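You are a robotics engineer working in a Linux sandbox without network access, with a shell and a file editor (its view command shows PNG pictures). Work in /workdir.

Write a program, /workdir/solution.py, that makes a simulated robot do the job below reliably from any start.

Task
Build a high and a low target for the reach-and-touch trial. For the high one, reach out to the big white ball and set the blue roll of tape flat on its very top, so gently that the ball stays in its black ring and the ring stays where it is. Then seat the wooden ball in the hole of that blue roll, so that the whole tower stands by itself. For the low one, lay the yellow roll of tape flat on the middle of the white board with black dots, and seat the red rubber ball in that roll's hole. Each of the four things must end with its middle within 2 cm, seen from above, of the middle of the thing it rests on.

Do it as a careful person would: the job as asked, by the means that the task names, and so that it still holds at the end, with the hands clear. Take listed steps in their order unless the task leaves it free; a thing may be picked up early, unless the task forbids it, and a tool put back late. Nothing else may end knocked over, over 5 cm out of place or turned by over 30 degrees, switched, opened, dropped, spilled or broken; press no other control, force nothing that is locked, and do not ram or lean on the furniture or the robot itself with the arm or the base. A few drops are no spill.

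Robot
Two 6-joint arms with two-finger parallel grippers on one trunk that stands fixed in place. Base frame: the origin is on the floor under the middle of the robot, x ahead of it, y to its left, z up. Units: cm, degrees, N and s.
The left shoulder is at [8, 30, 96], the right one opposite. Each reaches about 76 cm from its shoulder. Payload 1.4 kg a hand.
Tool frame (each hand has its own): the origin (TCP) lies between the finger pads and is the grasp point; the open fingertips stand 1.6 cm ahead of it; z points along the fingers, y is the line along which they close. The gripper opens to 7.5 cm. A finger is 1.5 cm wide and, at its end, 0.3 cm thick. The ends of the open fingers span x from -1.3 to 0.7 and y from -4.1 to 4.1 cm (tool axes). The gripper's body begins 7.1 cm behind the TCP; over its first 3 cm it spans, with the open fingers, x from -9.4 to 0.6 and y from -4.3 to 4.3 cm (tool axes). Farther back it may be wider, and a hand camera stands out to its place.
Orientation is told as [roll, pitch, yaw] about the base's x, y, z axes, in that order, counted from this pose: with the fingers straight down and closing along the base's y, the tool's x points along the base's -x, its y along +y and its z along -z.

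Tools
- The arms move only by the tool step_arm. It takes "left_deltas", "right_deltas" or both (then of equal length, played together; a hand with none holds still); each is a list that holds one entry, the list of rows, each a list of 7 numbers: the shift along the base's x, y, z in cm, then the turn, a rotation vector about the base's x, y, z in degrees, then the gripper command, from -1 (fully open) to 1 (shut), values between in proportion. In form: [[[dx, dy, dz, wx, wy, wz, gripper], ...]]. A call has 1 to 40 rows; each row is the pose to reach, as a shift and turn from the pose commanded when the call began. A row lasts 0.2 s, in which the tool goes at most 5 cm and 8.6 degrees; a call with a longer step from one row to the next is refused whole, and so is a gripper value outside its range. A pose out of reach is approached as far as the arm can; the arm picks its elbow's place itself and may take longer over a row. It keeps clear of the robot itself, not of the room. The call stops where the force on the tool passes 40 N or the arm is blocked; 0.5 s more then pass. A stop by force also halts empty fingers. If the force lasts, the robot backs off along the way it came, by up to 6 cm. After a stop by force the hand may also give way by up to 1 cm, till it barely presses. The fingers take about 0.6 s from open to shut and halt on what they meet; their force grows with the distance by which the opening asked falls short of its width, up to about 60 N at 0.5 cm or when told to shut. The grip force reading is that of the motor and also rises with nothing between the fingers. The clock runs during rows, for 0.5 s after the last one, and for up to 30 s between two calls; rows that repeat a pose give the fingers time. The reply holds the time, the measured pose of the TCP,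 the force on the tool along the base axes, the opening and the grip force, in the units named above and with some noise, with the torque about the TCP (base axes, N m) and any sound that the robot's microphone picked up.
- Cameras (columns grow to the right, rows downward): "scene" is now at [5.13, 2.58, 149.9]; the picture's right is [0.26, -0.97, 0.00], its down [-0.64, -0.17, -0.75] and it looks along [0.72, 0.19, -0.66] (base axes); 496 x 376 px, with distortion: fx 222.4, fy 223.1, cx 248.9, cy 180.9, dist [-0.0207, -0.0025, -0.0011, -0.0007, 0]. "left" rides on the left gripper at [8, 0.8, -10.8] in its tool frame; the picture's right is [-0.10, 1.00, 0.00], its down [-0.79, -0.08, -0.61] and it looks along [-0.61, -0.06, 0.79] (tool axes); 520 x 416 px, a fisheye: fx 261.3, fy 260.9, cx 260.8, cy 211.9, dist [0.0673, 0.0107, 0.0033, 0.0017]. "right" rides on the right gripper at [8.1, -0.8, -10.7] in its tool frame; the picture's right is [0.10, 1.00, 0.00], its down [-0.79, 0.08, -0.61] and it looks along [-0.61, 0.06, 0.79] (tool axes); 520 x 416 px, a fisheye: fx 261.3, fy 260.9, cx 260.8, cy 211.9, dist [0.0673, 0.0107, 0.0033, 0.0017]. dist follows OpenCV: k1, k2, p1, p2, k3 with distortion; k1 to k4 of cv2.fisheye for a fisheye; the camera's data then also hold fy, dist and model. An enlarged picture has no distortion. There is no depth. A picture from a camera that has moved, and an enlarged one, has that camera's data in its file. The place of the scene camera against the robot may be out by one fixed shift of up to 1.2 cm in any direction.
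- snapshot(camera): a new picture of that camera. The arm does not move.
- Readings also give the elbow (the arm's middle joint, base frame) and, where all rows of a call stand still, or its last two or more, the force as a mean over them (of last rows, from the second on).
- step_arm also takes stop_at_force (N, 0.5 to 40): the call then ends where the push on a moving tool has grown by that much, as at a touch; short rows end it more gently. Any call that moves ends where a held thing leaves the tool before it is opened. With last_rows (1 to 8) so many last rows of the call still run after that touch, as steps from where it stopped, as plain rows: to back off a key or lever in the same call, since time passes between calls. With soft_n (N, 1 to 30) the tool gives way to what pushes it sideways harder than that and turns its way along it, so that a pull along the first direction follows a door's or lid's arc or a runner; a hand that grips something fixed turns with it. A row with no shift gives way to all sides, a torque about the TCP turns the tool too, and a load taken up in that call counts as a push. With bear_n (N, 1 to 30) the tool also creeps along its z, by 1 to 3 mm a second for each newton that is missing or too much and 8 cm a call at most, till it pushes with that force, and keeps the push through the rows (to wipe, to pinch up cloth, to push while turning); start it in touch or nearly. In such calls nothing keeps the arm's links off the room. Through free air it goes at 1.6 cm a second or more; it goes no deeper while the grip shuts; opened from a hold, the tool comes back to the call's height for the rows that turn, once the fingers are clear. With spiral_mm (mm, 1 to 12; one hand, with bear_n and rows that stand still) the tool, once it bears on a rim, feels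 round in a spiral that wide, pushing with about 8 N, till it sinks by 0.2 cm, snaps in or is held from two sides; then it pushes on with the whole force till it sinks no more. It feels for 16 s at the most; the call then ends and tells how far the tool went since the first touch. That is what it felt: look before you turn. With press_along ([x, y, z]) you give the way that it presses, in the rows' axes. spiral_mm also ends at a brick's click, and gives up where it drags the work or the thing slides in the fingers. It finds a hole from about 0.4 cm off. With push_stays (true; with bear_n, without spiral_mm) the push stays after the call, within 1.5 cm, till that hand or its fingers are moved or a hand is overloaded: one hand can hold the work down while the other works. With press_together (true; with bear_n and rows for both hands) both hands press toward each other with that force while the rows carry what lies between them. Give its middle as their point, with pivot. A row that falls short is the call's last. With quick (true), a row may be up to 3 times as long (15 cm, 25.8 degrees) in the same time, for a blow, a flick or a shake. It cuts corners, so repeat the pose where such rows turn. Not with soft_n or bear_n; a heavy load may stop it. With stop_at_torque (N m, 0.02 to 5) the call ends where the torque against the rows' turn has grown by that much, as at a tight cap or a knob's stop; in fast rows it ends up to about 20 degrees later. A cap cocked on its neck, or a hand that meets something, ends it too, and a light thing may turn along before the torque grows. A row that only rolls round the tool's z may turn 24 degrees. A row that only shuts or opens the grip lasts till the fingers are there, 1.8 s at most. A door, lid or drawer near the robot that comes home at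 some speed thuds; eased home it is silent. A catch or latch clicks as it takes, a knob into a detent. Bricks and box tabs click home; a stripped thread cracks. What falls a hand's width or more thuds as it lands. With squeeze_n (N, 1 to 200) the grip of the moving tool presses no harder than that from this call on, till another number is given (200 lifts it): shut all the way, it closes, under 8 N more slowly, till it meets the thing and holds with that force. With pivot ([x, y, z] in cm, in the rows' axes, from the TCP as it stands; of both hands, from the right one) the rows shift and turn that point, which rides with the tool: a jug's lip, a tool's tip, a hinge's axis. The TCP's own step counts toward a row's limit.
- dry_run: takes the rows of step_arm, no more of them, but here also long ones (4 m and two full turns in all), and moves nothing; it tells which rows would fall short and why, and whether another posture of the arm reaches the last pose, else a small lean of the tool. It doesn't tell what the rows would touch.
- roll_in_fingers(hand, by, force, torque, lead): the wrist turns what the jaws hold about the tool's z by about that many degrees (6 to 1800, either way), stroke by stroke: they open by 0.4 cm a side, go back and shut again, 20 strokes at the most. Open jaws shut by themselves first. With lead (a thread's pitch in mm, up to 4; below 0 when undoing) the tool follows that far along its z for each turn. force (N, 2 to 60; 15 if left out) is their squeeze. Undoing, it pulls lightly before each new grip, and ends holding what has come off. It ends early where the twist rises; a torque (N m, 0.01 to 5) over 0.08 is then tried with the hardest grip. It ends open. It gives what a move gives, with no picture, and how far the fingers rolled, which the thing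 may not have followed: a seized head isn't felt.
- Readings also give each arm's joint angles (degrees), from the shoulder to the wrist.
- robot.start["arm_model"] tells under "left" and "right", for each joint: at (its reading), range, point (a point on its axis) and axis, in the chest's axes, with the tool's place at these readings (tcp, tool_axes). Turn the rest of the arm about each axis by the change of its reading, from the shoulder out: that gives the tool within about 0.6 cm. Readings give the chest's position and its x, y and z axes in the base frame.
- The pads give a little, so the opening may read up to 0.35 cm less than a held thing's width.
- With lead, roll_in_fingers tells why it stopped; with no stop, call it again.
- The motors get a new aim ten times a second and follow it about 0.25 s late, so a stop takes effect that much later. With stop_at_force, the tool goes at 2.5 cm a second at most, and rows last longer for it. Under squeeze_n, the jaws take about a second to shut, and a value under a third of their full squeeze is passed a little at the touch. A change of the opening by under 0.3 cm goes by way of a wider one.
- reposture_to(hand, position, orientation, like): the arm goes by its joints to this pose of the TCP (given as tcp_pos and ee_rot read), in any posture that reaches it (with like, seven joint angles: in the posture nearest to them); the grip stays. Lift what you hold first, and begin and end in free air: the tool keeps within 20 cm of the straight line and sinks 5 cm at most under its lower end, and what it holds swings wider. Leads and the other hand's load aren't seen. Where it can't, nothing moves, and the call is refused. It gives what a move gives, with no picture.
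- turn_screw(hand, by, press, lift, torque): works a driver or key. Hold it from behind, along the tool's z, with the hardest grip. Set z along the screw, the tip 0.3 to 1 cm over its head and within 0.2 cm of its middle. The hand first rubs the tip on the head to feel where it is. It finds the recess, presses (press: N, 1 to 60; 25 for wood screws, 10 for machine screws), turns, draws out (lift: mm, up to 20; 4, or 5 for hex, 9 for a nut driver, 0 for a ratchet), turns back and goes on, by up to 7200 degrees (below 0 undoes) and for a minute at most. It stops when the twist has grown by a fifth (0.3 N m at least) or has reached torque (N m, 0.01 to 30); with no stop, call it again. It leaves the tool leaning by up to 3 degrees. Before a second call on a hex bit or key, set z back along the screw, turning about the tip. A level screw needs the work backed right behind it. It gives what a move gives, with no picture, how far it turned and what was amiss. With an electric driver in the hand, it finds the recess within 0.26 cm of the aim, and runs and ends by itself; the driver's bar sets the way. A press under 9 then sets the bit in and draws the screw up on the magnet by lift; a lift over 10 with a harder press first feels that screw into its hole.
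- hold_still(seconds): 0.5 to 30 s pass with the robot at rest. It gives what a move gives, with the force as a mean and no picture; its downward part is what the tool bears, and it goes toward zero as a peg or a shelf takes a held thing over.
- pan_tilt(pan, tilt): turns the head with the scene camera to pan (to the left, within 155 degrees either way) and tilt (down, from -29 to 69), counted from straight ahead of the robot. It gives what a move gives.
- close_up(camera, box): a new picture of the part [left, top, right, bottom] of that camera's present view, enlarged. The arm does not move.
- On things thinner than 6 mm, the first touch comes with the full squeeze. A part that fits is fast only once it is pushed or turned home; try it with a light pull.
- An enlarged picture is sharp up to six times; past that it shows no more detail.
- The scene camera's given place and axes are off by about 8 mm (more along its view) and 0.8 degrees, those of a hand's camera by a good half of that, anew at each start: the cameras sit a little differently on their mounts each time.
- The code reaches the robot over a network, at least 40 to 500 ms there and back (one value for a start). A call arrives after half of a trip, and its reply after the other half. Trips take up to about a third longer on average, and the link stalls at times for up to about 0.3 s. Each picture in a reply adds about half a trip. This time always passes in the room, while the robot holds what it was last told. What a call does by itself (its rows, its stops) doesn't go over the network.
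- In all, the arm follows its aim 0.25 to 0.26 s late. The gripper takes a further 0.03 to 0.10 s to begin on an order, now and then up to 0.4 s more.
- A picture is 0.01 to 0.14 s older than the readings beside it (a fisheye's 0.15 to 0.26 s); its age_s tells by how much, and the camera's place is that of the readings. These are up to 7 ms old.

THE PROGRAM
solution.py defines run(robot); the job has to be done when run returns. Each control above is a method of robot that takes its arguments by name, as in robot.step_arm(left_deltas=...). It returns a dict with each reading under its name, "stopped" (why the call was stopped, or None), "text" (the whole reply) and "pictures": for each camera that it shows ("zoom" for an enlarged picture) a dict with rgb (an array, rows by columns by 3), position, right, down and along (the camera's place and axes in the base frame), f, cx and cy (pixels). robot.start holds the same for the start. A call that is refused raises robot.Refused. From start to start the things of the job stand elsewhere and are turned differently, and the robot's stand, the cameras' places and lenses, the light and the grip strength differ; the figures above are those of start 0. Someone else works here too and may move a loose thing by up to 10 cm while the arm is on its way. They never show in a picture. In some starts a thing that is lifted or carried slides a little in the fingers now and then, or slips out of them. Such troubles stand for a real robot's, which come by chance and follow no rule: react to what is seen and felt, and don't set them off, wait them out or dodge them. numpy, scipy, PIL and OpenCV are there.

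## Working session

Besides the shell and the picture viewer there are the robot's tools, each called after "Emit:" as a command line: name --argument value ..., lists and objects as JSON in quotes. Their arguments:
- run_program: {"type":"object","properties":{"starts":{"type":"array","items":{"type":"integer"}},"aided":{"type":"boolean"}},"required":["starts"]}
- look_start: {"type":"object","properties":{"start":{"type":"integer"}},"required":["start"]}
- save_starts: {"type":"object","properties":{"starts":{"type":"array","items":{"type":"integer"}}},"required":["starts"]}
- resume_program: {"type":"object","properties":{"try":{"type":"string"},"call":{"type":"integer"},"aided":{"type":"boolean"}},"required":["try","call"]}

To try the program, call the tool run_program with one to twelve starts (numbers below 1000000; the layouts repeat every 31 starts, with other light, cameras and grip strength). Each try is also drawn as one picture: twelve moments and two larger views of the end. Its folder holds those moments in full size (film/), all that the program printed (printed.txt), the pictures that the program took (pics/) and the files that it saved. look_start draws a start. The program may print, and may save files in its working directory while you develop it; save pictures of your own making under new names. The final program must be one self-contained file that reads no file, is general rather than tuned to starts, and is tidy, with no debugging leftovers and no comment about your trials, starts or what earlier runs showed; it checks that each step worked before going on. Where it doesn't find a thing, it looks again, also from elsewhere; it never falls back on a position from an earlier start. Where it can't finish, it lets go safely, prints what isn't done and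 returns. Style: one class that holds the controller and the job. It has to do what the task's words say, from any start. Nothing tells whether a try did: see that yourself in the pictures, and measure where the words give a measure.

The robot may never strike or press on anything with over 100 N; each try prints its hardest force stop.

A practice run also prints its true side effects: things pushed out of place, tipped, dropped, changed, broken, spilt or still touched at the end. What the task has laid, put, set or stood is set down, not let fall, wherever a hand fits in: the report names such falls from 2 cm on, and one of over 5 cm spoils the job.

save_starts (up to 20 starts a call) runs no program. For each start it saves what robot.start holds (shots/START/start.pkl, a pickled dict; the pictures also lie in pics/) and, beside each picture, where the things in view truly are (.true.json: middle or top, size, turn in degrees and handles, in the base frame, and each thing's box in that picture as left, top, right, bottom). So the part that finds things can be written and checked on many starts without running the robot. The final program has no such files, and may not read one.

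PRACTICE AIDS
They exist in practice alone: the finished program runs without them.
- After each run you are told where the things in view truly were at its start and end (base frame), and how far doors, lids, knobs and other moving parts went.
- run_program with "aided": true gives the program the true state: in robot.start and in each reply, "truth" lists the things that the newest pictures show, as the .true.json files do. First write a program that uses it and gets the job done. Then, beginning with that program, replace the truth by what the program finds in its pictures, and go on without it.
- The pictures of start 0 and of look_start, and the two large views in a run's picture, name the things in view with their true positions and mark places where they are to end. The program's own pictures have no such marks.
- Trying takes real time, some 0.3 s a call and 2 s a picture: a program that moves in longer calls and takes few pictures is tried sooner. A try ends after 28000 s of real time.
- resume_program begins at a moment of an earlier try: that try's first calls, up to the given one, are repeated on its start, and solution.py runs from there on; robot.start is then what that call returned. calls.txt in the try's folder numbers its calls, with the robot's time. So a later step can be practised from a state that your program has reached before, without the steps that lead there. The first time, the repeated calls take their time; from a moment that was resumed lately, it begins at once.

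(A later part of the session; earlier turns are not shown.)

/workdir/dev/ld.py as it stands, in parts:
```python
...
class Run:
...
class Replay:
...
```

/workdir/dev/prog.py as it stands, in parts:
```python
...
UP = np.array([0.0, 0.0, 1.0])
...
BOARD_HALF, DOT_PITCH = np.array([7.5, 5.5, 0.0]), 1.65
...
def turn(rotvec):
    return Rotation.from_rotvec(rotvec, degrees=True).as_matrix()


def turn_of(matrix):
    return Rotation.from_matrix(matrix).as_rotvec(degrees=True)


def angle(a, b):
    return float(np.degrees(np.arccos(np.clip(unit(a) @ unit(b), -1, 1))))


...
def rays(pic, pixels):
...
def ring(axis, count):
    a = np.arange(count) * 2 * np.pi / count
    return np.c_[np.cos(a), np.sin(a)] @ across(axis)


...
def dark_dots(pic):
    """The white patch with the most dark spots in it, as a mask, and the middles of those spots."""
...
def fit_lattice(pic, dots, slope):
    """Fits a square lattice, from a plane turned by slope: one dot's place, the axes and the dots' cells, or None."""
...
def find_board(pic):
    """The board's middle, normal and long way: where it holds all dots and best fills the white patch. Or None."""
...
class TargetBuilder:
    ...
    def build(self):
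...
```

Emit:
run_program --starts '[138,130,139,140,141,142,143,144,145,146]' --aided true

```text
start 138: the program ran to its end; ended at 248 s after 133 calls; force stops 0; side effects: none; picture: runs/017_start138/film.png
truly, at the start (base frame, cm): insulating tape middle [50.8, -10.8, 85.9], turned -20.0 degrees; white ball middle [71.0, -17.0, 90.2], turned -90.0 degrees; wooden ball middle [45.0, -2.0, 87.5], turned -90.0 degrees; insulating tape middle [51.1, 23.9, 85.9], turned 119.0 degrees; dot calibration board middle [54.0, 8.0, 85.3], turned -90.0 degrees; red ball middle [42.0, 25.0, 88.0], turned -90.0 degrees; speed dial middle [62.8, 27.0, 91.0], turned to -50.0 degrees (shut -50.0, open 50.0); turntable switch middle [62.2, 42.0, 90.5], turned to -25.0 degrees (shut -25.0, open 25.0); rubber ball ring middle [71.0, -17.0, 85.7], turned -90.0 degrees; touch meter switch middle [63.3, 12.8, 91.0], turned to 25.0 degrees (shut -25.0, open 25.0); touch probe middle [46.0, 58.9, 86.0], turned -90.0 degrees; zero button middle [62.9, 3.5, 90.9], slid to -0.0 (shut 0.0, open 0.4)
truly, at the end (base frame, cm): insulating tape middle [70.8, -16.9, 95.9], turned -28.0 degrees; white ball middle [71.0, -17.0, 90.2], turned -90.0 degrees; wooden ball middle [70.7, -16.9, 98.6], turned -106.0 degrees; insulating tape middle [53.9, 8.0, 86.5], turned 119.0 degrees; dot calibration board middle [54.0, 8.0, 85.3], turned -90.0 degrees; red ball middle [53.9, 8.0, 89.9], turned -105.0 degrees; touch probe middle [46.0, 58.9, 86.0], turned -90.0 degrees; speed dial middle [62.8, 27.0, 91.0], turned to -50.0 degrees (shut -50.0, open 50.0); reset button middle [73.0, 53.5, 89.9], slid to -0.0 (shut 0.0, open 0.4); touch meter switch middle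 [63.3, 12.8, 91.0], turned to 25.0 degrees (shut -25.0, open 25.0)
truly, parts that move: speed dial turns from -50 (shut) to 50 (open) degrees: -50 at the start, -50 to -50 on the way, -50 at the end; turntable switch turns from -25 (shut) to 25 (open) degrees: -25 at the start, -25 to -25 on the way, -25 at the end; touch meter switch turns from -25 (shut) to 25 (open) degrees: 25 at the start, 25 to 25 on the way, 25 at the end; zero button slides from 0 (shut) to 4 (open) mm: -0 at the start, -0 to -0 on the way, -0 at the end; reset button slides from 0 (shut) to 4 (open) mm: -0 at the start, -0 to -0 on the way, -0 at the end; roll timer switch turns from -25 (shut) to 25 (open) degrees: -25 at the start, -25 to -25 on the way, -25 at the end; touch meter cup slides from -1 (shut) to 6 (open) mm: 0 at the start, 0 to 0 on the way, 0 at the end; turntable platter turns from 0 (shut) to 360 (open) degrees: 0 at the start, 0 to 0 on the way, 0 at the end

start 130: the program ran to its end; ended at 326 s after 184 calls; force stops 0; side effects: none; picture: runs/017_start130/film.png
truly, at the start (base frame, cm): insulating tape middle [50.2, -14.9, 85.9], turned 143.0 degrees; white ball middle [66.0, -22.0, 90.2], turned -90.0 degrees; wooden ball middle [40.0, -7.0, 87.5], turned -90.0 degrees; insulating tape middle [34.8, 11.4, 85.9], turned 164.0 degrees; dot calibration board middle [49.0, 3.0, 85.3], turned -90.0 degrees; red ball middle [37.0, 20.0, 88.0], turned -90.0 degrees; turntable switch middle [57.2, 37.0, 90.5], turned to -25.0 degrees (shut -25.0, open 25.0); speed dial middle [57.8, 22.0, 91.0], turned to -50.0 degrees (shut -50.0, open 50.0); rubber ball ring middle [66.0, -22.0, 85.7], turned -90.0 degrees; touch meter switch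 middle [58.3, 7.8, 91.0], turned to 25.0 degrees (shut -25.0, open 25.0); touch probe middle [41.0, 53.9, 86.0], turned -90.0 degrees; turntable platter middle [72.5, 28.2, 90.6], turned to 0.0 degrees (shut 0.0, open 360.0); zero button middle [57.9, -1.5, 90.9], slid to -0.0 (shut 0.0, open 0.4); reset button middle [68.0, 48.5, 89.9], slid to -0.0 (shut 0.0, open 0.4); roll timer switch middle [67.3, 55.5, 90.0], turned to -25.0 degrees (shut -25.0, open 25.0); touch meter cup middle [71.0, 3.0, 92.0], slid to 0.0 (shut -0.1, open 0.6)
truly, at the end (base frame, cm): insulating tape middle [66.1, -22.2, 95.9], turned 105.0 degrees; white ball middle [66.0, -22.0, 90.2], turned -90.0 degrees; wooden ball middle [66.1, -22.3, 98.6], turned -118.0 degrees; insulating tape middle [48.8, 2.9, 86.5], turned 141.0 degrees; dot calibration board middle [49.0, 3.0, 85.3], turned -90.0 degrees; red ball middle [48.8, 2.9, 89.9], turned -105.0 degrees; touch probe middle [41.0, 53.9, 86.0], turned -90.0 degrees; turntable switch middle [57.2, 37.0, 90.5], turned to -25.0 degrees (shut -25.0, open 25.0); speed dial middle [57.8, 22.0, 91.0], turned to -50.0 degrees (shut -50.0, open 50.0); reset button middle [68.0, 48.5, 89.9], slid to -0.0 (shut 0.0, open 0.4); roll timer switch middle [67.3, 55.5, 90.0], turned to -25.0 degrees (shut -25.0, open 25.0); turntable platter middle [72.5, 28.2, 90.6], turned to 0.0 degrees (shut 0.0, open 360.0); rubber ball ring middle [66.0, -22.0, 85.7], turned -90.0 degrees; touch meter switch middle [58.3, 7.8, 91.0], turned to 25.0 degrees (shut -25.0, open 25.0); blue ball middle [60.2, 77.5, 88.2], turned -90.0 degrees
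truly, parts that move: turntable switch turns from -25 (shut) to 25 (open) degrees: -25 at the start, -25 to -25 on the way, -25 at the end; speed dial turns from -50 (shut) to 50 (open) degrees: -50 at the start, -50 to -50 on the way, -50 at the end; touch meter switch turns from -25 (shut) to 25 (open) degrees: 25 at the start, 25 to 25 on the way, 25 at the end; turntable platter turns from 0 (shut) to 360 (open) degrees: 0 at the start, 0 to 0 on the way, 0 at the end; zero button slides from 0 (shut) to 4 (open) mm: -0 at the start, -0 to -0 on the way, -0 at the end; reset button slides from 0 (shut) to 4 (open) mm: -0 at the start, -0 to -0 on the way, -0 at the end; roll timer switch turns from -25 (shut) to 25 (open) degrees: -25 at the start, -25 to -25 on the way, -25 at the end; touch meter cup slides from -1 (shut) to 6 (open) mm: 0 at the start, 0 to 0 on the way, 0 at the end
Trouble: the yellow roll slipped out of the fingers.

start 139: the program ran to its end; ended at 261 s after 145 calls; force stops 0; side effects: none; picture: runs/017_start139/film.png
truly, at the start (base frame, cm): insulating tape middle [55.3, -15.0, 85.9], turned -146.0 degrees; white ball middle [66.0, -17.0, 90.2], turned -90.0 degrees; wooden ball middle [40.0, -2.0, 87.5], turned -90.0 degrees; insulating tape middle [51.3, 25.3, 85.9], turned 72.0 degrees; dot calibration board middle [49.0, 8.0, 85.3], turned -90.0 degrees; red ball middle [37.0, 25.0, 88.0], turned -90.0 degrees; speed dial middle [57.8, 27.0, 91.0], turned to -50.0 degrees (shut -50.0, open 50.0); rubber ball ring middle [66.0, -17.0, 85.7], turned -90.0 degrees; touch meter switch middle [58.3, 12.8, 91.0], turned to 25.0 degrees (shut -25.0, open 25.0); touch probe middle [41.0, 58.9,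 86.0], turned -90.0 degrees; zero button middle [57.9, 3.5, 90.9], slid to -0.0 (shut 0.0, open 0.4); turntable platter middle [72.5, 33.2, 90.6], turned to 0.0 degrees (shut 0.0, open 360.0); reset button middle [68.0, 53.5, 89.9], slid to -0.0 (shut 0.0, open 0.4)
truly, at the end (base frame, cm): insulating tape middle [65.9, -17.2, 95.9], turned -161.0 degrees; white ball middle [66.0, -17.0, 90.2], turned -90.0 degrees; wooden ball middle [65.8, -17.2, 98.6], turned -117.0 degrees; insulating tape middle [48.8, 8.1, 86.5], turned 34.0 degrees; dot calibration board middle [49.0, 8.0, 85.3], turned -90.0 degrees; red ball middle [48.8, 8.1, 89.9], turned -105.0 degrees; turntable switch middle [57.2, 42.0, 90.5], turned to -25.0 degrees (shut -25.0, open 25.0); touch probe middle [41.0, 58.9, 86.0], turned -90.0 degrees; speed dial middle [57.8, 27.0, 91.0], turned to -50.0 degrees (shut -50.0, open 50.0); reset button middle [68.0, 53.5, 89.9], slid to -0.0 (shut 0.0, open 0.4); roll timer switch middle [67.3, 60.5, 90.0], turned to -25.0 degrees (shut -25.0, open 25.0); touch meter switch middle [58.3, 12.8, 91.0], turned to 25.0 degrees (shut -25.0, open 25.0); turntable platter middle [72.5, 33.2, 90.6], turned to 0.0 degrees (shut 0.0, open 360.0); rubber ball ring middle [66.0, -17.0, 85.7], turned -90.0 degrees
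truly, parts that move: speed dial turns from -50 (shut) to 50 (open) degrees: -50 at the start, -50 to -50 on the way, -50 at the end; touch meter switch turns from -25 (shut) to 25 (open) degrees: 25 at the start, 25 to 25 on the way, 25 at the end; zero button slides from 0 (shut) to 4 (open) mm: -0 at the start, -0 to -0 on the way, -0 at the end; turntable platter turns from 0 (shut) to 360 (open) degrees: 0 at the start, 0 to 0 on the way, 0 at the end; reset button slides from 0 (shut) to 4 (open) mm: -0 at the start, -0 to -0 on the way, -0 at the end; roll timer switch turns from -25 (shut) to 25 (open) degrees: -25 at the start, -25 to -25 on the way, -25 at the end; turntable switch turns from -25 (shut) to 25 (open) degrees: -25 at the start, -25 to -25 on the way, -25 at the end; touch meter cup slides from -1 (shut) to 6 (open) mm: 0 at the start, 0 to 0 on the way, 0 at the end

start 140: the program ran to its end; ended at 303 s after 150 calls; force stops 0; side effects: none; picture: runs/017_start140/film.png
truly, at the start (base frame, cm): insulating tape middle [44.8, -15.3, 85.9], turned 64.0 degrees; white ball middle [66.0, -22.0, 90.2], turned -90.0 degrees; wooden ball middle [40.0, -7.0, 87.5], turned -90.0 degrees; insulating tape middle [50.1, 20.0, 85.9], turned 44.0 degrees; dot calibration board middle [49.0, 3.0, 85.3], turned -90.0 degrees; red ball middle [37.0, 20.0, 88.0], turned -90.0 degrees; speed dial middle [57.8, 22.0, 91.0], turned to -50.0 degrees (shut -50.0, open 50.0); rubber ball ring middle [66.0, -22.0, 85.7], turned -90.0 degrees; touch probe middle [41.0, 53.9, 86.0], turned -90.0 degrees; touch meter switch middle [58.3, 7.8, 91.0], turned to 25.0 degrees (shut -25.0, open 25.0); turntable platter middle [72.5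, 28.2, 90.6], turned to 0.0 degrees (shut 0.0, open 360.0); zero button middle [57.9, -1.5, 90.9], slid to -0.0 (shut 0.0, open 0.4); reset button middle [68.0, 48.5, 89.9], slid to -0.0 (shut 0.0, open 0.4); roll timer switch middle [67.3, 55.5, 90.0], turned to -25.0 degrees (shut -25.0, open 25.0); touch meter cup middle [71.0, 3.0, 92.0], slid to 0.0 (shut -0.1, open 0.6)
truly, at the end (base frame, cm): insulating tape middle [65.8, -22.0, 95.9], turned 52.0 degrees; white ball middle [66.0, -22.0, 90.2], turned -90.0 degrees; wooden ball middle [65.7, -22.0, 98.6], turned -111.0 degrees; insulating tape middle [49.0, 3.1, 86.5], turned -15.0 degrees; dot calibration board middle [49.0, 3.0, 85.3], turned -90.0 degrees; red ball middle [49.0, 3.1, 89.9], turned -106.0 degrees; touch probe middle [41.0, 53.9, 86.0], turned -90.0 degrees; turntable switch middle [57.2, 37.0, 90.5], turned to -25.0 degrees (shut -25.0, open 25.0); speed dial middle [57.8, 22.0, 91.0], turned to -50.0 degrees (shut -50.0, open 50.0); reset button middle [68.0, 48.5, 89.9], slid to -0.0 (shut 0.0, open 0.4); roll timer switch middle [67.3, 55.5, 90.0], turned to -25.0 degrees (shut -25.0, open 25.0); rubber ball ring middle [66.0, -22.0, 85.7], turned -90.0 degrees; turntable platter middle [72.5, 28.2, 90.6], turned to 0.0 degrees (shut 0.0, open 360.0); blue ball middle [60.2, 77.5, 88.2], turned -90.0 degrees
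truly, parts that move: speed dial turns from -50 (shut) to 50 (open) degrees: -50 at the start, -50 to -50 on the way, -50 at the end; touch meter switch turns from -25 (shut) to 25 (open) degrees: 25 at the start, 25 to 25 on the way, 25 at the end; turntable platter turns from 0 (shut) to 360 (open) degrees: 0 at the start, 0 to 0 on the way, 0 at the end; zero button slides from 0 (shut) to 4 (open) mm: -0 at the start, -0 to -0 on the way, -0 at the end; reset button slides from 0 (shut) to 4 (open) mm: -0 at the start, -0 to -0 on the way, -0 at the end; roll timer switch turns from -25 (shut) to 25 (open) degrees: -25 at the start, -25 to -25 on the way, -25 at the end; touch meter cup slides from -1 (shut) to 6 (open) mm: 0 at the start, 0 to 0 on the way, 0 at the end; turntable switch turns from -25 (shut) to 25 (open) degrees: -25 at the start, -25 to -25 on the way, -25 at the end

start 141: the program ran to its end; ended at 44 s after 39 calls; force stops 0; side effects: none; picture: runs/017_start141/film.png
truly, at the start (base frame, cm): insulating tape middle [51.4, -10.6, 85.9], turned -21.0 degrees; white ball middle [71.0, -17.0, 90.2], turned -90.0 degrees; wooden ball middle [45.0, -2.0, 87.5], turned -90.0 degrees; insulating tape middle [56.0, 22.5, 85.9], turned 158.0 degrees; dot calibration board middle [54.0, 8.0, 85.3], turned -90.0 degrees; red ball middle [42.0, 25.0, 88.0], turned -90.0 degrees; speed dial middle [62.8, 27.0, 91.0], turned to -50.0 degrees (shut -50.0, open 50.0); rubber ball ring middle [71.0, -17.0, 85.7], turned -90.0 degrees; touch probe middle [46.0, 58.9, 86.0], turned -90.0 degrees; touch meter switch middle [63.3, 12.8, 91.0], turned to 25.0 degrees (shut -25.0, open 25.0); zero button middle [62.9,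 3.5, 90.9], slid to -0.0 (shut 0.0, open 0.4)
truly, at the end (base frame, cm): insulating tape middle [51.4, -10.6, 85.9], turned -21.0 degrees; white ball middle [71.0, -17.0, 90.2], turned -90.0 degrees; wooden ball middle [45.0, -2.0, 87.5], turned -90.0 degrees; insulating tape middle [56.0, 22.5, 85.9], turned 158.0 degrees; dot calibration board middle [54.0, 8.0, 85.3], turned -90.0 degrees; red ball middle [42.0, 25.0, 88.0], turned -90.0 degrees; touch probe middle [46.0, 58.9, 86.0], turned -90.0 degrees; turntable switch middle [62.2, 42.0, 90.5], turned to -25.0 degrees (shut -25.0, open 25.0); speed dial middle [62.8, 27.0, 91.0], turned to -50.0 degrees (shut -50.0, open 50.0); reset button middle [73.0, 53.5, 89.9], slid to -0.0 (shut 0.0, open 0.4); roll timer switch middle [72.3, 60.5, 90.0], turned to -25.0 degrees (shut -25.0, open 25.0); touch meter switch middle [63.3, 12.8, 91.0], turned to 25.0 degrees (shut -25.0, open 25.0)
truly, parts that move: speed dial turns from -50 (shut) to 50 (open) degrees: -50 at the start, -50 to -50 on the way, -50 at the end; touch meter switch turns from -25 (shut) to 25 (open) degrees: 25 at the start, 25 to 25 on the way, 25 at the end; zero button slides from 0 (shut) to 4 (open) mm: -0 at the start, -0 to -0 on the way, -0 at the end; reset button slides from 0 (shut) to 4 (open) mm: -0 at the start, -0 to -0 on the way, -0 at the end; roll timer switch turns from -25 (shut) to 25 (open) degrees: -25 at the start, -25 to -25 on the way, -25 at the end; turntable switch turns from -25 (shut) to 25 (open) degrees: -25 at the start, -25 to -25 on the way, -25 at the end
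Trouble: 'board'.
Not done: the blue roll does not rest on the middle of the white ball.
Not done: the wooden ball does not rest on the middle of the blue roll.
Not done: the yellow roll does not rest on the middle of the board.
Not done: the red ball does not rest on the middle of the yellow roll.

start 142: the program ran to its end; ended at 272 s after 146 calls; force stops 0; side effects: none; picture: runs/017_start142/film.png
truly, at the start (base frame, cm): insulating tape middle [60.3, -25.4, 85.9], turned -134.0 degrees; white ball middle [71.0, -27.0, 90.2], turned -90.0 degrees; wooden ball middle [45.0, -12.0, 87.5], turned -90.0 degrees; insulating tape middle [50.4, 14.1, 85.9], turned 106.0 degrees; dot calibration board middle [54.0, -2.0, 85.3], turned -90.0 degrees; red ball middle [42.0, 15.0, 88.0], turned -90.0 degrees; turntable switch middle [62.2, 32.0, 90.5], turned to -25.0 degrees (shut -25.0, open 25.0); touch probe middle [46.0, 48.9, 86.0], turned -90.0 degrees; speed dial middle [62.8, 17.0, 91.0], turned to -50.0 degrees (shut -50.0, open 50.0); rubber ball ring middle [71.0, -27.0, 85.7], turned -90.0 degrees; zero button middle [62.9, -6.5, 90.9], slid to -0.0 (shut 0.0, open 0.4); touch meter switch middle [63.3, 2.8, 91.0], turned to 25.0 degrees (shut -25.0, open 25.0); reset button middle [73.0, 43.5, 89.9], slid to -0.0 (shut 0.0, open 0.4); turntable platter middle [77.5, 23.2, 90.6], turned to 0.0 degrees (shut 0.0, open 360.0); roll timer switch middle [72.3, 50.5, 90.0], turned to -25.0 degrees (shut -25.0, open 25.0)
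truly, at the end (base frame, cm): insulating tape middle [71.1, -27.0, 95.9], turned -170.0 degrees; white ball middle [71.0, -27.0, 90.2], turned -90.0 degrees; wooden ball middle [71.2, -27.0, 98.6], turned -110.0 degrees; insulating tape middle [53.9, -1.9, 86.5], turned 91.0 degrees; dot calibration board middle [54.0, -2.0, 85.3], turned -90.0 degrees; red ball middle [53.9, -1.9, 89.9], turned -113.0 degrees; touch probe middle [46.0, 48.9, 86.0], turned -90.0 degrees; roll timer switch middle [72.3, 50.5, 90.0], turned to -25.0 degrees (shut -25.0, open 25.0); reset button middle [73.0, 43.5, 89.9], slid to -0.0 (shut 0.0, open 0.4); speed dial middle [62.8, 17.0, 91.0], turned to -50.0 degrees (shut -50.0, open 50.0); rubber ball ring middle [71.0, -27.0, 85.7], turned -90.0 degrees; blue ball middle [65.2, 72.5, 88.2], turned -90.0 degrees
truly, parts that move: turntable switch turns from -25 (shut) to 25 (open) degrees: -25 at the start, -25 to -25 on the way, -25 at the end; speed dial turns from -50 (shut) to 50 (open) degrees: -50 at the start, -50 to -50 on the way, -50 at the end; zero button slides from 0 (shut) to 4 (open) mm: -0 at the start, -0 to -0 on the way, -0 at the end; touch meter switch turns from -25 (shut) to 25 (open) degrees: 25 at the start, 25 to 25 on the way, 25 at the end; reset button slides from 0 (shut) to 4 (open) mm: -0 at the start, -0 to -0 on the way, -0 at the end; turntable platter turns from 0 (shut) to 360 (open) degrees: 0 at the start, 0 to 0 on the way, 0 at the end; roll timer switch turns from -25 (shut) to 25 (open) degrees: -25 at the start, -25 to -25 on the way, -25 at the end; touch meter cup slides from -1 (shut) to 6 (open) mm: 0 at the start, 0 to 0 on the way, 0 at the end

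start 143: the program ran to its end; ended at 262 s after 143 calls; force stops 0; side effects: none; picture: runs/017_start143/film.png
truly, at the start (base frame, cm): insulating tape middle [55.0, -15.6, 85.9], turned 98.0 degrees; white ball middle [71.0, -22.0, 90.2], turned -90.0 degrees; wooden ball middle [45.0, -7.0, 87.5], turned -90.0 degrees; insulating tape middle [56.3, 18.0, 85.9], turned 169.0 degrees; dot calibration board middle [54.0, 3.0, 85.3], turned -90.0 degrees; red ball middle [42.0, 20.0, 88.0], turned -90.0 degrees; turntable switch middle [62.2, 37.0, 90.5], turned to -25.0 degrees (shut -25.0, open 25.0); speed dial middle [62.8, 22.0, 91.0], turned to -50.0 degrees (shut -50.0, open 50.0); touch probe middle [46.0, 53.9, 86.0], turned -90.0 degrees; touch meter switch middle [63.3, 7.8, 91.0], turned to 25.0 degrees (shut -25.0, open 25.0); rubber ball ring middle [71.0, -22.0, 85.7], turned -90.0 degrees; zero button middle [62.9, -1.5, 90.9], slid to -0.0 (shut 0.0, open 0.4); turntable platter middle [77.5, 28.2, 90.6], turned to 0.0 degrees (shut 0.0, open 360.0); reset button middle [73.0, 48.5, 89.9], slid to -0.0 (shut 0.0, open 0.4); roll timer switch middle [72.3, 55.5, 90.0], turned to -25.0 degrees (shut -25.0, open 25.0)
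truly, at the end (base frame, cm): insulating tape middle [71.0, -22.1, 95.9], turned 67.0 degrees; white ball middle [71.0, -22.0, 90.2], turned -90.0 degrees; wooden ball middle [71.0, -22.1, 98.6], turned -109.0 degrees; insulating tape middle [53.9, 3.0, 86.5], turned 116.0 degrees; dot calibration board middle [54.0, 3.0, 85.3], turned -90.0 degrees; red ball middle [53.9, 3.0, 89.9], turned -105.0 degrees; touch probe middle [46.0, 53.9, 86.0], turned -90.0 degrees; turntable switch middle [62.2, 37.0, 90.5], turned to -25.0 degrees (shut -25.0, open 25.0); speed dial middle [62.8, 22.0, 91.0], turned to -50.0 degrees (shut -50.0, open 50.0); reset button middle [73.0, 48.5, 89.9], slid to -0.0 (shut 0.0, open 0.4); roll timer switch middle [72.3, 55.5, 90.0], turned to -25.0 degrees (shut -25.0, open 25.0)
truly, parts that move: turntable switch turns from -25 (shut) to 25 (open) degrees: -25 at the start, -25 to -25 on the way, -25 at the end; speed dial turns from -50 (shut) to 50 (open) degrees: -50 at the start, -50 to -50 on the way, -50 at the end; touch meter switch turns from -25 (shut) to 25 (open) degrees: 25 at the start, 25 to 25 on the way, 25 at the end; zero button slides from 0 (shut) to 4 (open) mm: -0 at the start, -0 to -0 on the way, -0 at the end; turntable platter turns from 0 (shut) to 360 (open) degrees: 0 at the start, 0 to 0 on the way, 0 at the end; reset button slides from 0 (shut) to 4 (open) mm: -0 at the start, -0 to -0 on the way, -0 at the end; roll timer switch turns from -25 (shut) to 25 (open) degrees: -25 at the start, -25 to -25 on the way, -25 at the end; touch meter cup slides from -1 (shut) to 6 (open) mm: 0 at the start, 0 to 0 on the way, 0 at the end

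start 144: the program ran to its end; ended at 296 s after 143 calls; force stops 0; side effects: none; picture: runs/017_start144/film.png
truly, at the start (base frame, cm): insulating tape middle [55.2, -17.3, 85.9], turned 146.0 degrees; white ball middle [71.0, -22.0, 90.2], turned -90.0 degrees; wooden ball middle [45.0, -7.0, 87.5], turned -90.0 degrees; insulating tape middle [51.5, 16.4, 85.9], turned 6.0 degrees; dot calibration board middle [54.0, 3.0, 85.3], turned -90.0 degrees; red ball middle [42.0, 20.0, 88.0], turned -90.0 degrees; speed dial middle [62.8, 22.0, 91.0], turned to -50.0 degrees (shut -50.0, open 50.0); touch probe middle [46.0, 53.9, 86.0], turned -90.0 degrees; rubber ball ring middle [71.0, -22.0, 85.7], turned -90.0 degrees; touch meter switch middle [63.3, 7.8, 91.0], turned to 25.0 degrees (shut -25.0, open 25.0); zero button middle [62.9, -1.5, 90.9], slid to -0.0 (shut 0.0, open 0.4); turntable platter middle [77.5, 28.2, 90.6], turned to 0.0 degrees (shut 0.0, open 360.0); reset button middle [73.0, 48.5, 89.9], slid to -0.0 (shut 0.0, open 0.4); roll timer switch middle [72.3, 55.5, 90.0], turned to -25.0 degrees (shut -25.0, open 25.0)
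truly, at the end (base frame, cm): insulating tape middle [70.8, -22.0, 95.9], turned 123.0 degrees; white ball middle [71.0, -22.0, 90.2], turned -90.0 degrees; wooden ball middle [70.7, -22.0, 98.6], turned -110.0 degrees; insulating tape middle [54.0, 3.0, 86.5], turned -31.0 degrees; dot calibration board middle [54.0, 3.0, 85.3], turned -90.0 degrees; red ball middle [54.0, 3.0, 89.9], turned -105.0 degrees; touch probe middle [46.0, 53.9, 86.0], turned -90.0 degrees; turntable switch middle [62.2, 37.0, 90.5], turned to -25.0 degrees (shut -25.0, open 25.0); speed dial middle [62.8, 22.0, 91.0], turned to -50.0 degrees (shut -50.0, open 50.0); reset button middle [73.0, 48.5, 89.9], slid to -0.0 (shut 0.0, open 0.4); roll timer switch middle [72.3, 55.5, 90.0], turned to -25.0 degrees (shut -25.0, open 25.0)
truly, parts that move: speed dial turns from -50 (shut) to 50 (open) degrees: -50 at the start, -50 to -50 on the way, -50 at the end; touch meter switch turns from -25 (shut) to 25 (open) degrees: 25 at the start, 25 to 25 on the way, 25 at the end; zero button slides from 0 (shut) to 4 (open) mm: -0 at the start, -0 to -0 on the way, -0 at the end; turntable platter turns from 0 (shut) to 360 (open) degrees: 0 at the start, 0 to 0 on the way, 0 at the end; reset button slides from 0 (shut) to 4 (open) mm: -0 at the start, -0 to -0 on the way, -0 at the end; roll timer switch turns from -25 (shut) to 25 (open) degrees: -25 at the start, -25 to -25 on the way, -25 at the end; turntable switch turns from -25 (shut) to 25 (open) degrees: -25 at the start, -25 to -25 on the way, -25 at the end; touch meter cup slides from -1 (shut) to 6 (open) mm: 0 at the start, 0 to 0 on the way, 0 at the end

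start 145: the program ran to its end; ended at 257 s after 147 calls; force stops 0; side effects: none; picture: runs/017_start145/film.png
truly, at the start (base frame, cm): insulating tape middle [49.2, -16.1, 85.9], turned 106.0 degrees; white ball middle [71.0, -22.0, 90.2], turned -90.0 degrees; wooden ball middle [45.0, -7.0, 87.5], turned -90.0 degrees; insulating tape middle [50.7, 20.3, 85.9], turned 1.0 degrees; dot calibration board middle [54.0, 3.0, 85.3], turned -90.0 degrees; red ball middle [42.0, 20.0, 88.0], turned -90.0 degrees; turntable switch middle [62.2, 37.0, 90.5], turned to -25.0 degrees (shut -25.0, open 25.0); speed dial middle [62.8, 22.0, 91.0], turned to -50.0 degrees (shut -50.0, open 50.0); touch probe middle [46.0, 53.9, 86.0], turned -90.0 degrees; rubber ball ring middle [71.0, -22.0, 85.7], turned -90.0 degrees; touch meter switch middle [63.3, 7.8, 91.0], turned to 25.0 degrees (shut -25.0, open 25.0); zero button middle [62.9, -1.5, 90.9], slid to -0.0 (shut 0.0, open 0.4); turntable platter middle [77.5, 28.2, 90.6], turned to 0.0 degrees (shut 0.0, open 360.0); reset button middle [73.0, 48.5, 89.9], slid to -0.0 (shut 0.0, open 0.4); roll timer switch middle [72.3, 55.5, 90.0], turned to -25.0 degrees (shut -25.0, open 25.0)
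truly, at the end (base frame, cm): insulating tape middle [70.9, -21.9, 95.9], turned 91.0 degrees; white ball middle [71.0, -22.0, 90.2], turned -90.0 degrees; wooden ball middle [70.8, -21.8, 98.6], turned -115.0 degrees; insulating tape middle [53.8, 3.1, 86.5], turned -7.0 degrees; dot calibration board middle [54.0, 3.0, 85.3], turned -90.0 degrees; red ball middle [53.8, 3.1, 89.9], turned -105.0 degrees; touch probe middle [46.0, 53.9, 86.0], turned -90.0 degrees; turntable switch middle [62.2, 37.0, 90.5], turned to -25.0 degrees (shut -25.0, open 25.0); speed dial middle [62.8, 22.0, 91.0], turned to -50.0 degrees (shut -50.0, open 50.0); reset button middle [73.0, 48.5, 89.9], slid to -0.0 (shut 0.0, open 0.4); roll timer switch middle [72.3, 55.5, 90.0], turned to -25.0 degrees (shut -25.0, open 25.0); rubber ball ring middle [71.0, -22.0, 85.7], turned -90.0 degrees
truly, parts that move: turntable switch turns from -25 (shut) to 25 (open) degrees: -25 at the start, -25 to -25 on the way, -25 at the end; speed dial turns from -50 (shut) to 50 (open) degrees: -50 at the start, -50 to -50 on the way, -50 at the end; touch meter switch turns from -25 (shut) to 25 (open) degrees: 25 at the start, 25 to 25 on the way, 25 at the end; zero button slides from 0 (shut) to 4 (open) mm: -0 at the start, -0 to -0 on the way, -0 at the end; turntable platter turns from 0 (shut) to 360 (open) degrees: 0 at the start, 0 to 0 on the way, 0 at the end; reset button slides from 0 (shut) to 4 (open) mm: -0 at the start, -0 to -0 on the way, -0 at the end; roll timer switch turns from -25 (shut) to 25 (open) degrees: -25 at the start, -25 to -25 on the way, -25 at the end; touch meter cup slides from -1 (shut) to 6 (open) mm: 0 at the start, 0 to 0 on the way, 0 at the end

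start 146: the program ran to its end; ended at 336 s after 174 calls; force stops 0; side effects: none; picture: runs/017_start146/film.png
truly, at the start (base frame, cm): insulating tape middle [57.7, -6.3, 85.9], turned 78.0 degrees; white ball middle [66.0, -17.0, 90.2], turned -90.0 degrees; wooden ball middle [40.0, -2.0, 87.5], turned -90.0 degrees; insulating tape middle [45.6, 21.5, 85.9], turned -85.0 degrees; dot calibration board middle [49.0, 8.0, 85.3], turned -90.0 degrees; red ball middle [37.0, 25.0, 88.0], turned -90.0 degrees; speed dial middle [57.8, 27.0, 91.0], turned to -50.0 degrees (shut -50.0, open 50.0); rubber ball ring middle [66.0, -17.0, 85.7], turned -90.0 degrees; touch meter switch middle [58.3, 12.8, 91.0], turned to 25.0 degrees (shut -25.0, open 25.0); touch probe middle [41.0, 58.9, 86.0], turned -90.0 degrees; zero button middle [57.9, 3.5, 90.9], slid to -0.0 (shut 0.0, open 0.4); turntable platter middle [72.5, 33.2, 90.6], turned to 0.0 degrees (shut 0.0, open 360.0); reset button middle [68.0, 53.5, 89.9], slid to -0.0 (shut 0.0, open 0.4)
truly, at the end (base frame, cm): insulating tape middle [66.0, -17.0, 95.9], turned 57.0 degrees; white ball middle [66.0, -17.0, 90.2], turned -90.0 degrees; wooden ball middle [65.9, -17.0, 98.6], turned -118.0 degrees; insulating tape middle [48.8, 8.0, 86.5], turned -107.0 degrees; dot calibration board middle [49.0, 8.0, 85.3], turned -90.0 degrees; red ball middle [48.8, 8.0, 89.9], turned -106.0 degrees; touch probe middle [41.0, 58.9, 86.0], turned -90.0 degrees; turntable switch middle [57.2, 42.0, 90.5], turned to -25.0 degrees (shut -25.0, open 25.0); speed dial middle [57.8, 27.0, 91.0], turned to -50.0 degrees (shut -50.0, open 50.0); reset button middle [68.0, 53.5, 89.9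], slid to -0.0 (shut 0.0, open 0.4); roll timer switch middle [67.3, 60.5, 90.0], turned to -25.0 degrees (shut -25.0, open 25.0); touch meter switch middle [58.3, 12.8, 91.0], turned to 25.0 degrees (shut -25.0, open 25.0); turntable platter middle [72.5, 33.2, 90.6], turned to 0.0 degrees (shut 0.0, open 360.0); rubber ball ring middle [66.0, -17.0, 85.7], turned -90.0 degrees
truly, parts that move: speed dial turns from -50 (shut) to 50 (open) degrees: -50 at the start, -50 to -50 on the way, -50 at the end; touch meter switch turns from -25 (shut) to 25 (open) degrees: 25 at the start, 25 to 25 on the way, 25 at the end; zero button slides from 0 (shut) to 4 (open) mm: -0 at the start, -0 to -0 on the way, -0 at the end; turntable platter turns from 0 (shut) to 360 (open) degrees: 0 at the start, 0 to 0 on the way, 0 at the end; reset button slides from 0 (shut) to 4 (open) mm: -0 at the start, -0 to -0 on the way, -0 at the end; roll timer switch turns from -25 (shut) to 25 (open) degrees: -25 at the start, -25 to -25 on the way, -25 at the end; turntable switch turns from -25 (shut) to 25 (open) degrees: -25 at the start, -25 to -25 on the way, -25 at the end; touch meter cup slides from -1 (shut) to 6 (open) mm: 0 at the start, 0 to 0 on the way, 0 at the end
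```

```bash
cd /workdir && cat runs/017_start141/log.txt | cut -c1-220; cat runs/017_start141/calls.txt | cut -c1-140 | head -45; ls runs/017_start141/pics | head -60; cat dev/ld.py
```

```text
[35 35s]   look left tcp [ 34.08  44.93 104.16] skew [-1.74 -1.49 -0.78] shift [-0.91  0.83  1.36] mh 0.92 w 7.5  
[35 35s]         wo[ 0.67 -2.26 -0.7 ]0.99 re[-0.05  0.07  0.05]1.00 ye[ 0.41 -0.25 -0.26]0.94
[36 35s]   look right tcp [ 36.14 -42.1  102.66] skew [-5.47  1.76  6.77] shift [ 1.17  1.96 -0.18] mh 1.00 w 7.5  
[36 35s]         wo[ 0.55  1.22 -0.49]1.00 re[ 0.9   2.94 -0.77]1.00 bl[ 0.72  0.79 -0.33]0.94 ye[ 1.1   1.64 -0.54]0.77 wh[-0.28 -0.53  0.43]0.81
[36 35s] SURVEY level 85.55 missing {'board'}
[36 35s]     wooden ball [45.24 -1.78 88.05] ax [0. 0.] hit 1.00   
[36 35s]     blue roll [ 51.75 -10.28  86.5 ] ax [-0.01  0.  ] hit 0.94   
[36 35s]     red ball [41.83 25.15 88.55] ax [0. 0.] hit 1.00   
[36 35s]     yellow roll [55.87 22.88 86.5 ] ax [-0.01 -0.  ] hit 0.99   
[36 35s]     white ball [ 71.5  -16.42  90.75] ax [0. 0.] hit 1.00   
[39 43s] END cpu 12
1 5.6 s step_arm
2 11.2 s step_arm
3 12.6 s pan_tilt
4 12.9 s snapshot
5 13.3 s close_up
6 13.8 s close_up
7 15.3 s pan_tilt
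8 15.6 s snapshot
9 16.1 s close_up
10 16.6 s close_up
11 17.5 s close_up
12 18.6 s close_up
13 19.8 s close_up
14 20.4 s close_up
15 21.3 s close_up
16 22.3 s close_up
17 24.5 s pan_tilt
18 24.8 s snapshot
19 25.2 s close_up
20 25.7 s close_up
21 26.5 s close_up
22 27.4 s close_up
23 29.8 s pan_tilt
24 30.0 s snapshot
25 30.5 s close_up
26 31.0 s close_up
27 31.6 s close_up
28 32.5 s close_up
29 34.7 s pan_tilt
30 34.9 s snapshot
31 35.4 s close_up
32 35.9 s close_up
33 36.7 s close_up
34 37.6 s close_up
35 38.5 s snapshot
36 40.2 s snapshot
37 43.0 s pan_tilt
38 43.2 s snapshot
39 43.7 s close_up
000_left.json
000_left.png
000_right.json
000_right.png
000_scene.json
000_scene.png
006_scene.json
006_scene.png
007_zoom.json
007_zoom.png
008_zoom.json
008_zoom.png
010_scene.json
010_scene.png
011_zoom.json
011_zoom.png
012_zoom.json
012_zoom.png
013_zoom.json
013_zoom.png
014_zoom.json
014_zoom.png
015_zoom.json
015_zoom.png
016_zoom.json
016_zoom.png
017_zoom.json
017_zoom.png
019_zoom.json
019_zoom.png
021_scene.json
021_scene.png
022_zoom.json
022_zoom.png
023_zoom.json
023_zoom.png
024_zoom.json
024_zoom.png
025_zoom.json
025_zoom.png
027_scene.json
027_scene.png
028_zoom.json
028_zoom.png
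029_zoom.json
029_zoom.png
030_zoom.json
030_zoom.png
031_zoom.json
031_zoom.png
033_scene.json
033_scene.png
034_zoom.json
034_zoom.png
035_zoom.json
035_zoom.png
036_zoom.json
036_zoom.png
037_zoom.json
037_zoom.png
from prog import *
import pickle,glob,json,os
from PIL import Image
np.set_printoptions(precision=2,suppress=True,linewidth=220)
class Run:
    def __init__(s,d):
        s.d=d=('/workdir/runs/'+d);s.C=pickle.load(open(d+'/calls.pkl','rb'))
        fs=sorted((f for f in glob.glob(d+'/pics/*.png') if not os.path.basename(f).startswith('000')),key=lambda f:int(os.path.basename(f).split('_')[0]))
        s.file=dict(zip([i for i,c in enumerate(s.C,1) if c[0] in('snapshot','close_up')],fs))
    def raw(s,i):
        f=s.file[i];return dict(json.load(open(f[:-4]+'.json')),rgb=np.array(Image.open(f).convert('RGB')))
    def pic(s,i): return prepare(s.raw(i))
if __name__=='__main__':
    import sys,sheet
    r=Run(sys.argv[1]);sheet.sheet([r.file[int(i)] for i in sys.argv[4:]],'/workdir/pics/a.png',int(sys.argv[2]),float(sys.argv[3]))
class Replay:
    Refused=ValueError
    def __init__(s,d):
        s.r=Run(d);s.i=0
        f=s.r.d+'/start.pkl'
        s.start=pickle.load(open(f if os.path.exists(f) else f'/workdir/shots/{d.split("start")[1]}/start.pkl','rb'))
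    def __getattr__(s,name):
        def f(**k):
            s.i+=1;n,kk,r=s.r.C[s.i-1];assert n==name,(s.i,n,name)
            if s.i in s.r.file: r=dict(r,pictures={'zoom' if n=='close_up' else k['camera']:s.r.raw(s.i)})
            return r
        return f
class Stop(BaseException): pass
def first_state(d):
    class B(TargetBuilder):
        def transfer(s,*a): raise Stop
    b=B(Replay(d))
    try: b.build()
    except Stop: pass
    return b
```

```bash
cd /workdir && python3 dev/ev.py runs/017* | cut -c1-200 | head -120
```

```text
017_start130 | bl rel@50[0. 0. -0.3] | wo | ye [102 190s] REPLY stopped in row 14 (right hand): the held thing left the tool; the commanded pose is now the m [102 190s] TROUBLE the yellow roll slipped
017_start138 | bl rel@39[-0.1 0. -0.3] | wo rel@71[-0.1 -0.1 -0.4] | ye | re rel@125[0.1 0.1 -0.4]
017_start139 | bl | wo | ye | re SLIDE@129[0.2 0. 0.3 0. ] rel@136[0.1 0.1 -0.4]
017_start140 | bl SLIDE@35[0.5 0. 0.2 -4. ] [37 79s] HOMED False [0.59 0.16 -2.88] | wo | ye SLIDE@110[-0.5 0. 0.2 1.8] | re
017_start141 [36 35s] SURVEY level 85.55 missing {'board'}
017_start142 | bl WHITE BALL@43[0.1 0. 0.1] WHITE BALL@45[-0.1 0. -0.1] | wo rel@81[0.1 0.1 -0.4] | ye | re
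017_start143 | bl | wo | ye | re
017_start144 | bl rel@44[0. 0. -0.3] | wo | ye rel@106[0. 0.1 -0.3] | re rel@134[-0.1 0.1 -0.4]
017_start145 | bl | wo | ye | re
017_start146 | bl | bl | wo rel@108[-0.1 0.1 -0.5] | ye rel@137[0. 0. -0.4] | re
```

```bash
cd /workdir/dev && python3 ld.py 017_start141 3 1.0 6 14 15 20 26 32 && ls -la /workdir/pics/a.png
```

```text
-rw-r--r-- 1 agent agent 1487930 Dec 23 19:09 /workdir/pics/a.png
```

View /workdir/pics/a.png

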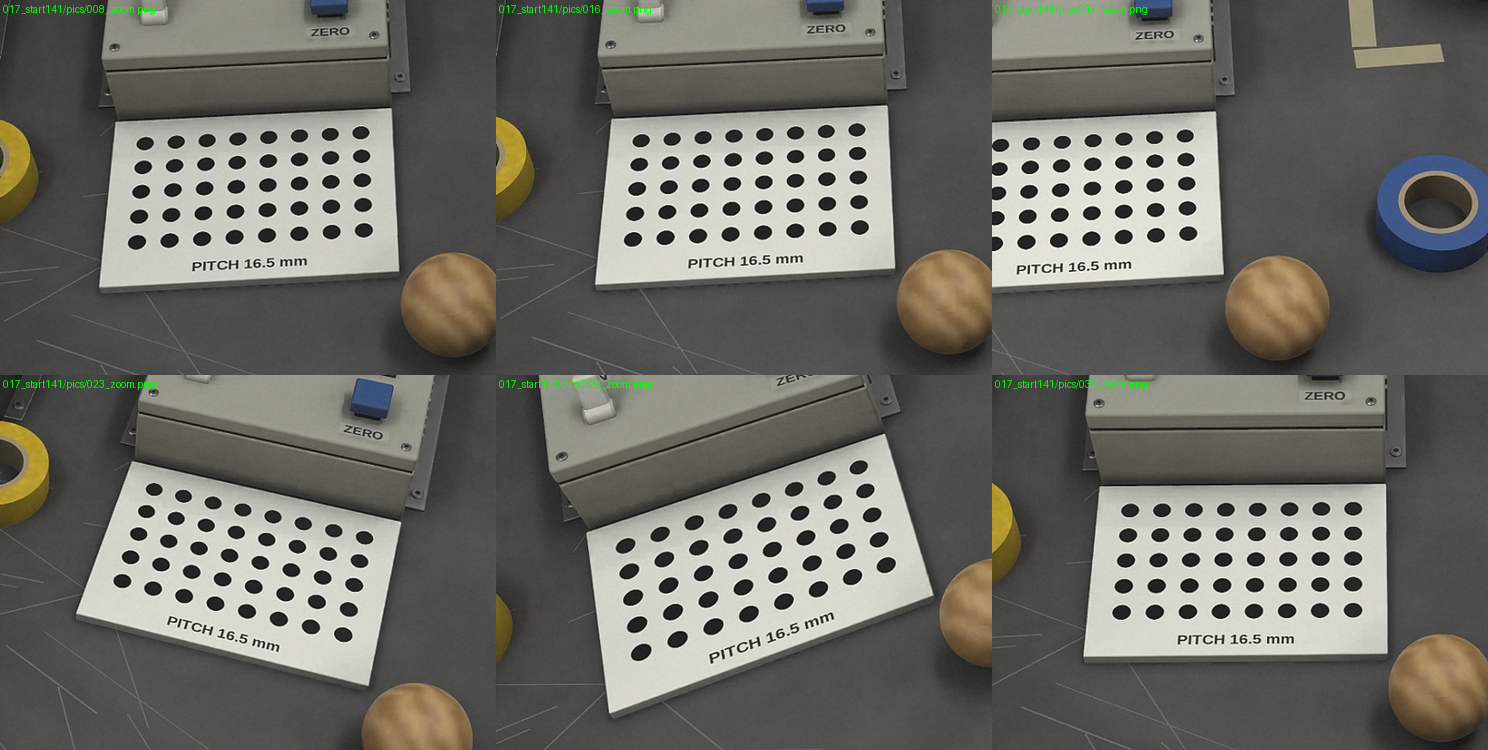

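```bash
cd /workdir/dev && cat > t10.py <<'E'
from ld import *
r=Run('017_start141')
for i in (6,14,15,20,26,32):
    pic=r.pic(i)
    patch,dots=dark_dots(pic)
    lat=[fit_lattice(pic,dots,turn(4*w)) for w in (0*UP,*ring(UP,6))] if len(dots)>=12 else []
    print(i,len(dots),[l is not None for l in lat],find_board(pic))
    if i==14: cv2.imwrite('/workdir/pics/a.png',(patch*255).astype(np.uint8))
class B(TargetBuilder):
    def find_level(s):
        super().find_level(); print('skew',turn_of(s.head_skew),s.level)
    def spot(s,pic,name,*a,**k):
        f=super().spot(pic,name,*a,**k)
        if name=='board':
            patch,dots=dark_dots(pic)
            lat=[fit_lattice(pic,dots,turn(4*w)) for w in (0*UP,*ring(UP,6))] if len(dots)>=12 else []
            print(s.robot.i,len(dots),[l is not None for l in lat],f)
        return f
try: B(Replay('017_start141')).build()
except Exception as e: print(repr(e))
E
python3 t10.py
```

```text
6 40 [True, True, True, True, True, True, True] {'centre': array([54.5 ,  8.37, 86.48]), 'axis': array([-0.01, -0.  ,  1.  ]), 'length': array([-0.01,  1.  ,  0.  ])}
14 40 [True, True, True, True, True, True, True] {'centre': array([54.5 ,  8.37, 86.48]), 'axis': array([-0.01, -0.  ,  1.  ]), 'length': array([-0.01,  1.  ,  0.  ])}
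15 30 [True, True, True, True, True, True, True] {'centre': array([54.54,  8.38, 86.43]), 'axis': array([-0.01, -0.  ,  1.  ]), 'length': array([-0.01,  1.  ,  0.  ])}
20 40 [True, True, True, True, True, True, True] {'centre': array([54.41,  8.54, 86.55]), 'axis': array([-0., -0.,  1.]), 'length': array([-0.01,  1.  ,  0.  ])}
26 40 [True, True, True, True, True, True, True] {'centre': array([54.47,  8.05, 86.41]), 'axis': array([-0.01,  0.  ,  1.  ]), 'length': array([-0.01,  1.  , -0.  ])}
32 40 [True, True, True, True, True, True, True] {'centre': array([54.51,  8.56, 86.47]), 'axis': array([-0.01, -0.01,  1.  ]), 'length': array([-0.01,  1.  ,  0.01])}
skew [-0.32  0.05 -0.04] 85.55424656324756
10 25 [False, False, False, False, False, False, False] None
11 0 [] None
12 15 [False, False, False, False, False, False, False] None
13 3 [] None
14 40 [False, False, False, False, False, False, False] None
15 30 [False, False, False, False, False, False, False] None
16 30 [False, False, False, False, False, False, False] None
20 40 [False, False, False, False, False, False, False] None
21 32 [False, False, False, False, False, False, False] None
22 32 [False, False, False, False, False, False, False] None
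26 40 [False, False, False, False, False, False, False] None
27 32 [False, False, False, False, False, False, False] None
28 31 [True, True, True, True, True, True, True] {'centre': array([54.12,  8.26, 85.93]), 'axis': array([ 0., -0.,  1.]), 'length': array([-0.02,  1.  ,  0.  ])}
32 40 [False, False, False, False, False, False, False] None
33 30 [False, False, False, False, False, False, False] None
34 30 [False, False, False, False, False, False, False] None
35 5 [] None
36 1 [] None
KeyError('board')
```

```bash
cd /workdir/dev && cat > t10.py <<'E'
from ld import *
P={}
class B(TargetBuilder):
    def spot(s,pic,name,*a,**k):
        if name=='board': P[s.robot.i]=dict(pic)
        if s.robot.i>14: raise Stop
        return super().spot(pic,name,*a,**k)
try: B(Replay('017_start141')).build()
except Stop as e: pass
for pic in (P[14],Run('017_start141').pic(14)):
    patch,dots=dark_dots(pic);slope=np.eye(3)
    print(pic['axes'].T@pic['axes']-np.eye(3), pic['axes'].dtype)
    spots = rays(pic, dots) @ slope
    spots /= np.maximum(-spots[:, 2:], 0.02)
    steps = spots[:, None] - spots[None]
    length = np.linalg.norm(steps, axis=2) + 1e3 * np.eye(len(dots))
    near = steps[length < 1.2 * np.median(np.sort(length, 1)[:, :2])]
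    pitch = np.median(np.linalg.norm(near, axis=1))
    axes = turn(UP * np.degrees(np.angle(np.sum((near[:, 0] + 1j * near[:, 1]) ** 4))) / 4)
    cells = (steps @ axes)[..., :2] / pitch
    anchor = np.minimum(np.linalg.norm(cells - np.round(cells), axis=2), 0.3).sum(1).argmin()
    origin, axes = pic["position"] + slope @ spots[anchor] * DOT_PITCH / pitch, slope @ axes
    lattice = DOT_PITCH * np.mgrid[-7:8, -7:8, 0:1].reshape(3, -1).T
    d = rays(pic, dots) @ pic["axes"]
    for slack in (0.5, 0.4, 0.25, 0.12):
        model = (origin + lattice @ axes.T - pic["position"]) @ pic["axes"]
        miss = np.linalg.norm(np.cross(d[:, None], model[None]), axis=2)
        good = miss.min(1) < slack
        print(slack,origin,turn_of(axes),good.sum(),miss.min(1).max(),miss.min(1).mean())
        pairs = lattice[miss.argmin(1)[good]]
        if good.sum() < 12: break
        spin, shift = cv2.solvePnPRefineLM(pairs, 300 * d[good, :2] / d[good, 2:], np.diag([300.0, 300, 1]), None,
                                           cv2.Rodrigues(pic["axes"].T @ axes)[0],
                                           ((origin - pic["position"]) @ pic["axes"])[:, None].copy())
        origin, axes = pic["position"] + pic["axes"] @ shift[:, 0], pic["axes"] @ cv2.Rodrigues(spin)[0]
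    with np.printoptions(precision=5): print(pic['axes'], pic['axes'].T@pic['axes'])
E
python3 t10.py; cat ../runs/017_start141/pics/016_zoom.json; cat ../runs/017_start141/pics/010_scene.json
```

```text
[[ 0. -0. -0.]
 [-0. -0.  0.]
 [-0.  0.  0.]] float64
0.5 [56.16 14.15 86.13] [0.   0.   0.85] 40 0.010509652965971197 0.004758632028775344
0.4 [55.99 14.21 86.05] [-0.09  0.23  0.84] 40 0.19271065000013643 0.17620337956862858
0.25 [55.99 14.21 86.05] [-0.09  0.23  0.84] 40 0.19271064999994122 0.17620337956864246
0.12 [55.99 14.21 86.05] [-0.09  0.23  0.84] 0 0.19271064999994178 0.1762033795686451
[[-0.05282 -0.78936  0.60917]
 [-0.99901  0.04213 -0.03305]
 [ 0.00189 -0.61084 -0.79248]] [[ 1.00081 -0.00155 -0.00066]
 [-0.00155  0.99798  0.00183]
 [-0.00066  0.00183  1.00021]]
[[ 0. -0. -0.]
 [-0. -0.  0.]
 [-0.  0.  0.]] float64
0.5 [53.26  7.51 86.61] [0.   0.   0.84] 40 0.01999278452965928 0.010869408947079726
0.4 [53.36  7.53 86.47] [ 0.07 -0.41  0.83] 40 0.013351754104033392 0.007837503808832462
0.25 [53.36  7.53 86.47] [ 0.07 -0.41  0.83] 40 0.01335175409993489 0.007837503806925505
0.12 [53.36  7.53 86.47] [ 0.07 -0.41  0.83] 40 0.013351754103943151 0.007837503808803593
[[-0.0532 -0.7872  0.6143]
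 [-0.9986  0.042  -0.0327]
 [ 0.     -0.6152 -0.7884]] [[ 1.00003 -0.00006 -0.00003]
 [-0.00006  0.99992  0.00007]
 [-0.00003  0.00007  1.00001]]
{"position": [4.28, -0.47, 148.17], "right": [-0.0532, -0.9986, 0.0], "down": [-0.7872, 0.042, -0.6152], "along": [0.6143, -0.0327, -0.7884], "f": 1516.4, "cx": 471.5, "cy": 213.5, "age_s": 0.032}{"position": [4.28, -0.47, 148.17], "right": [-0.0532, -0.9986, 0.0], "down": [-0.7872, 0.042, -0.6152], "along": [0.6143, -0.0327, -0.7884], "f": 254.2, "cx": 248.9, "cy": 180.9, "fy": 255.1, "dist": [-0.0207, -0.0025, -0.0011, -0.0007, 0], "model": "radial", "age_s": 0.045}
```

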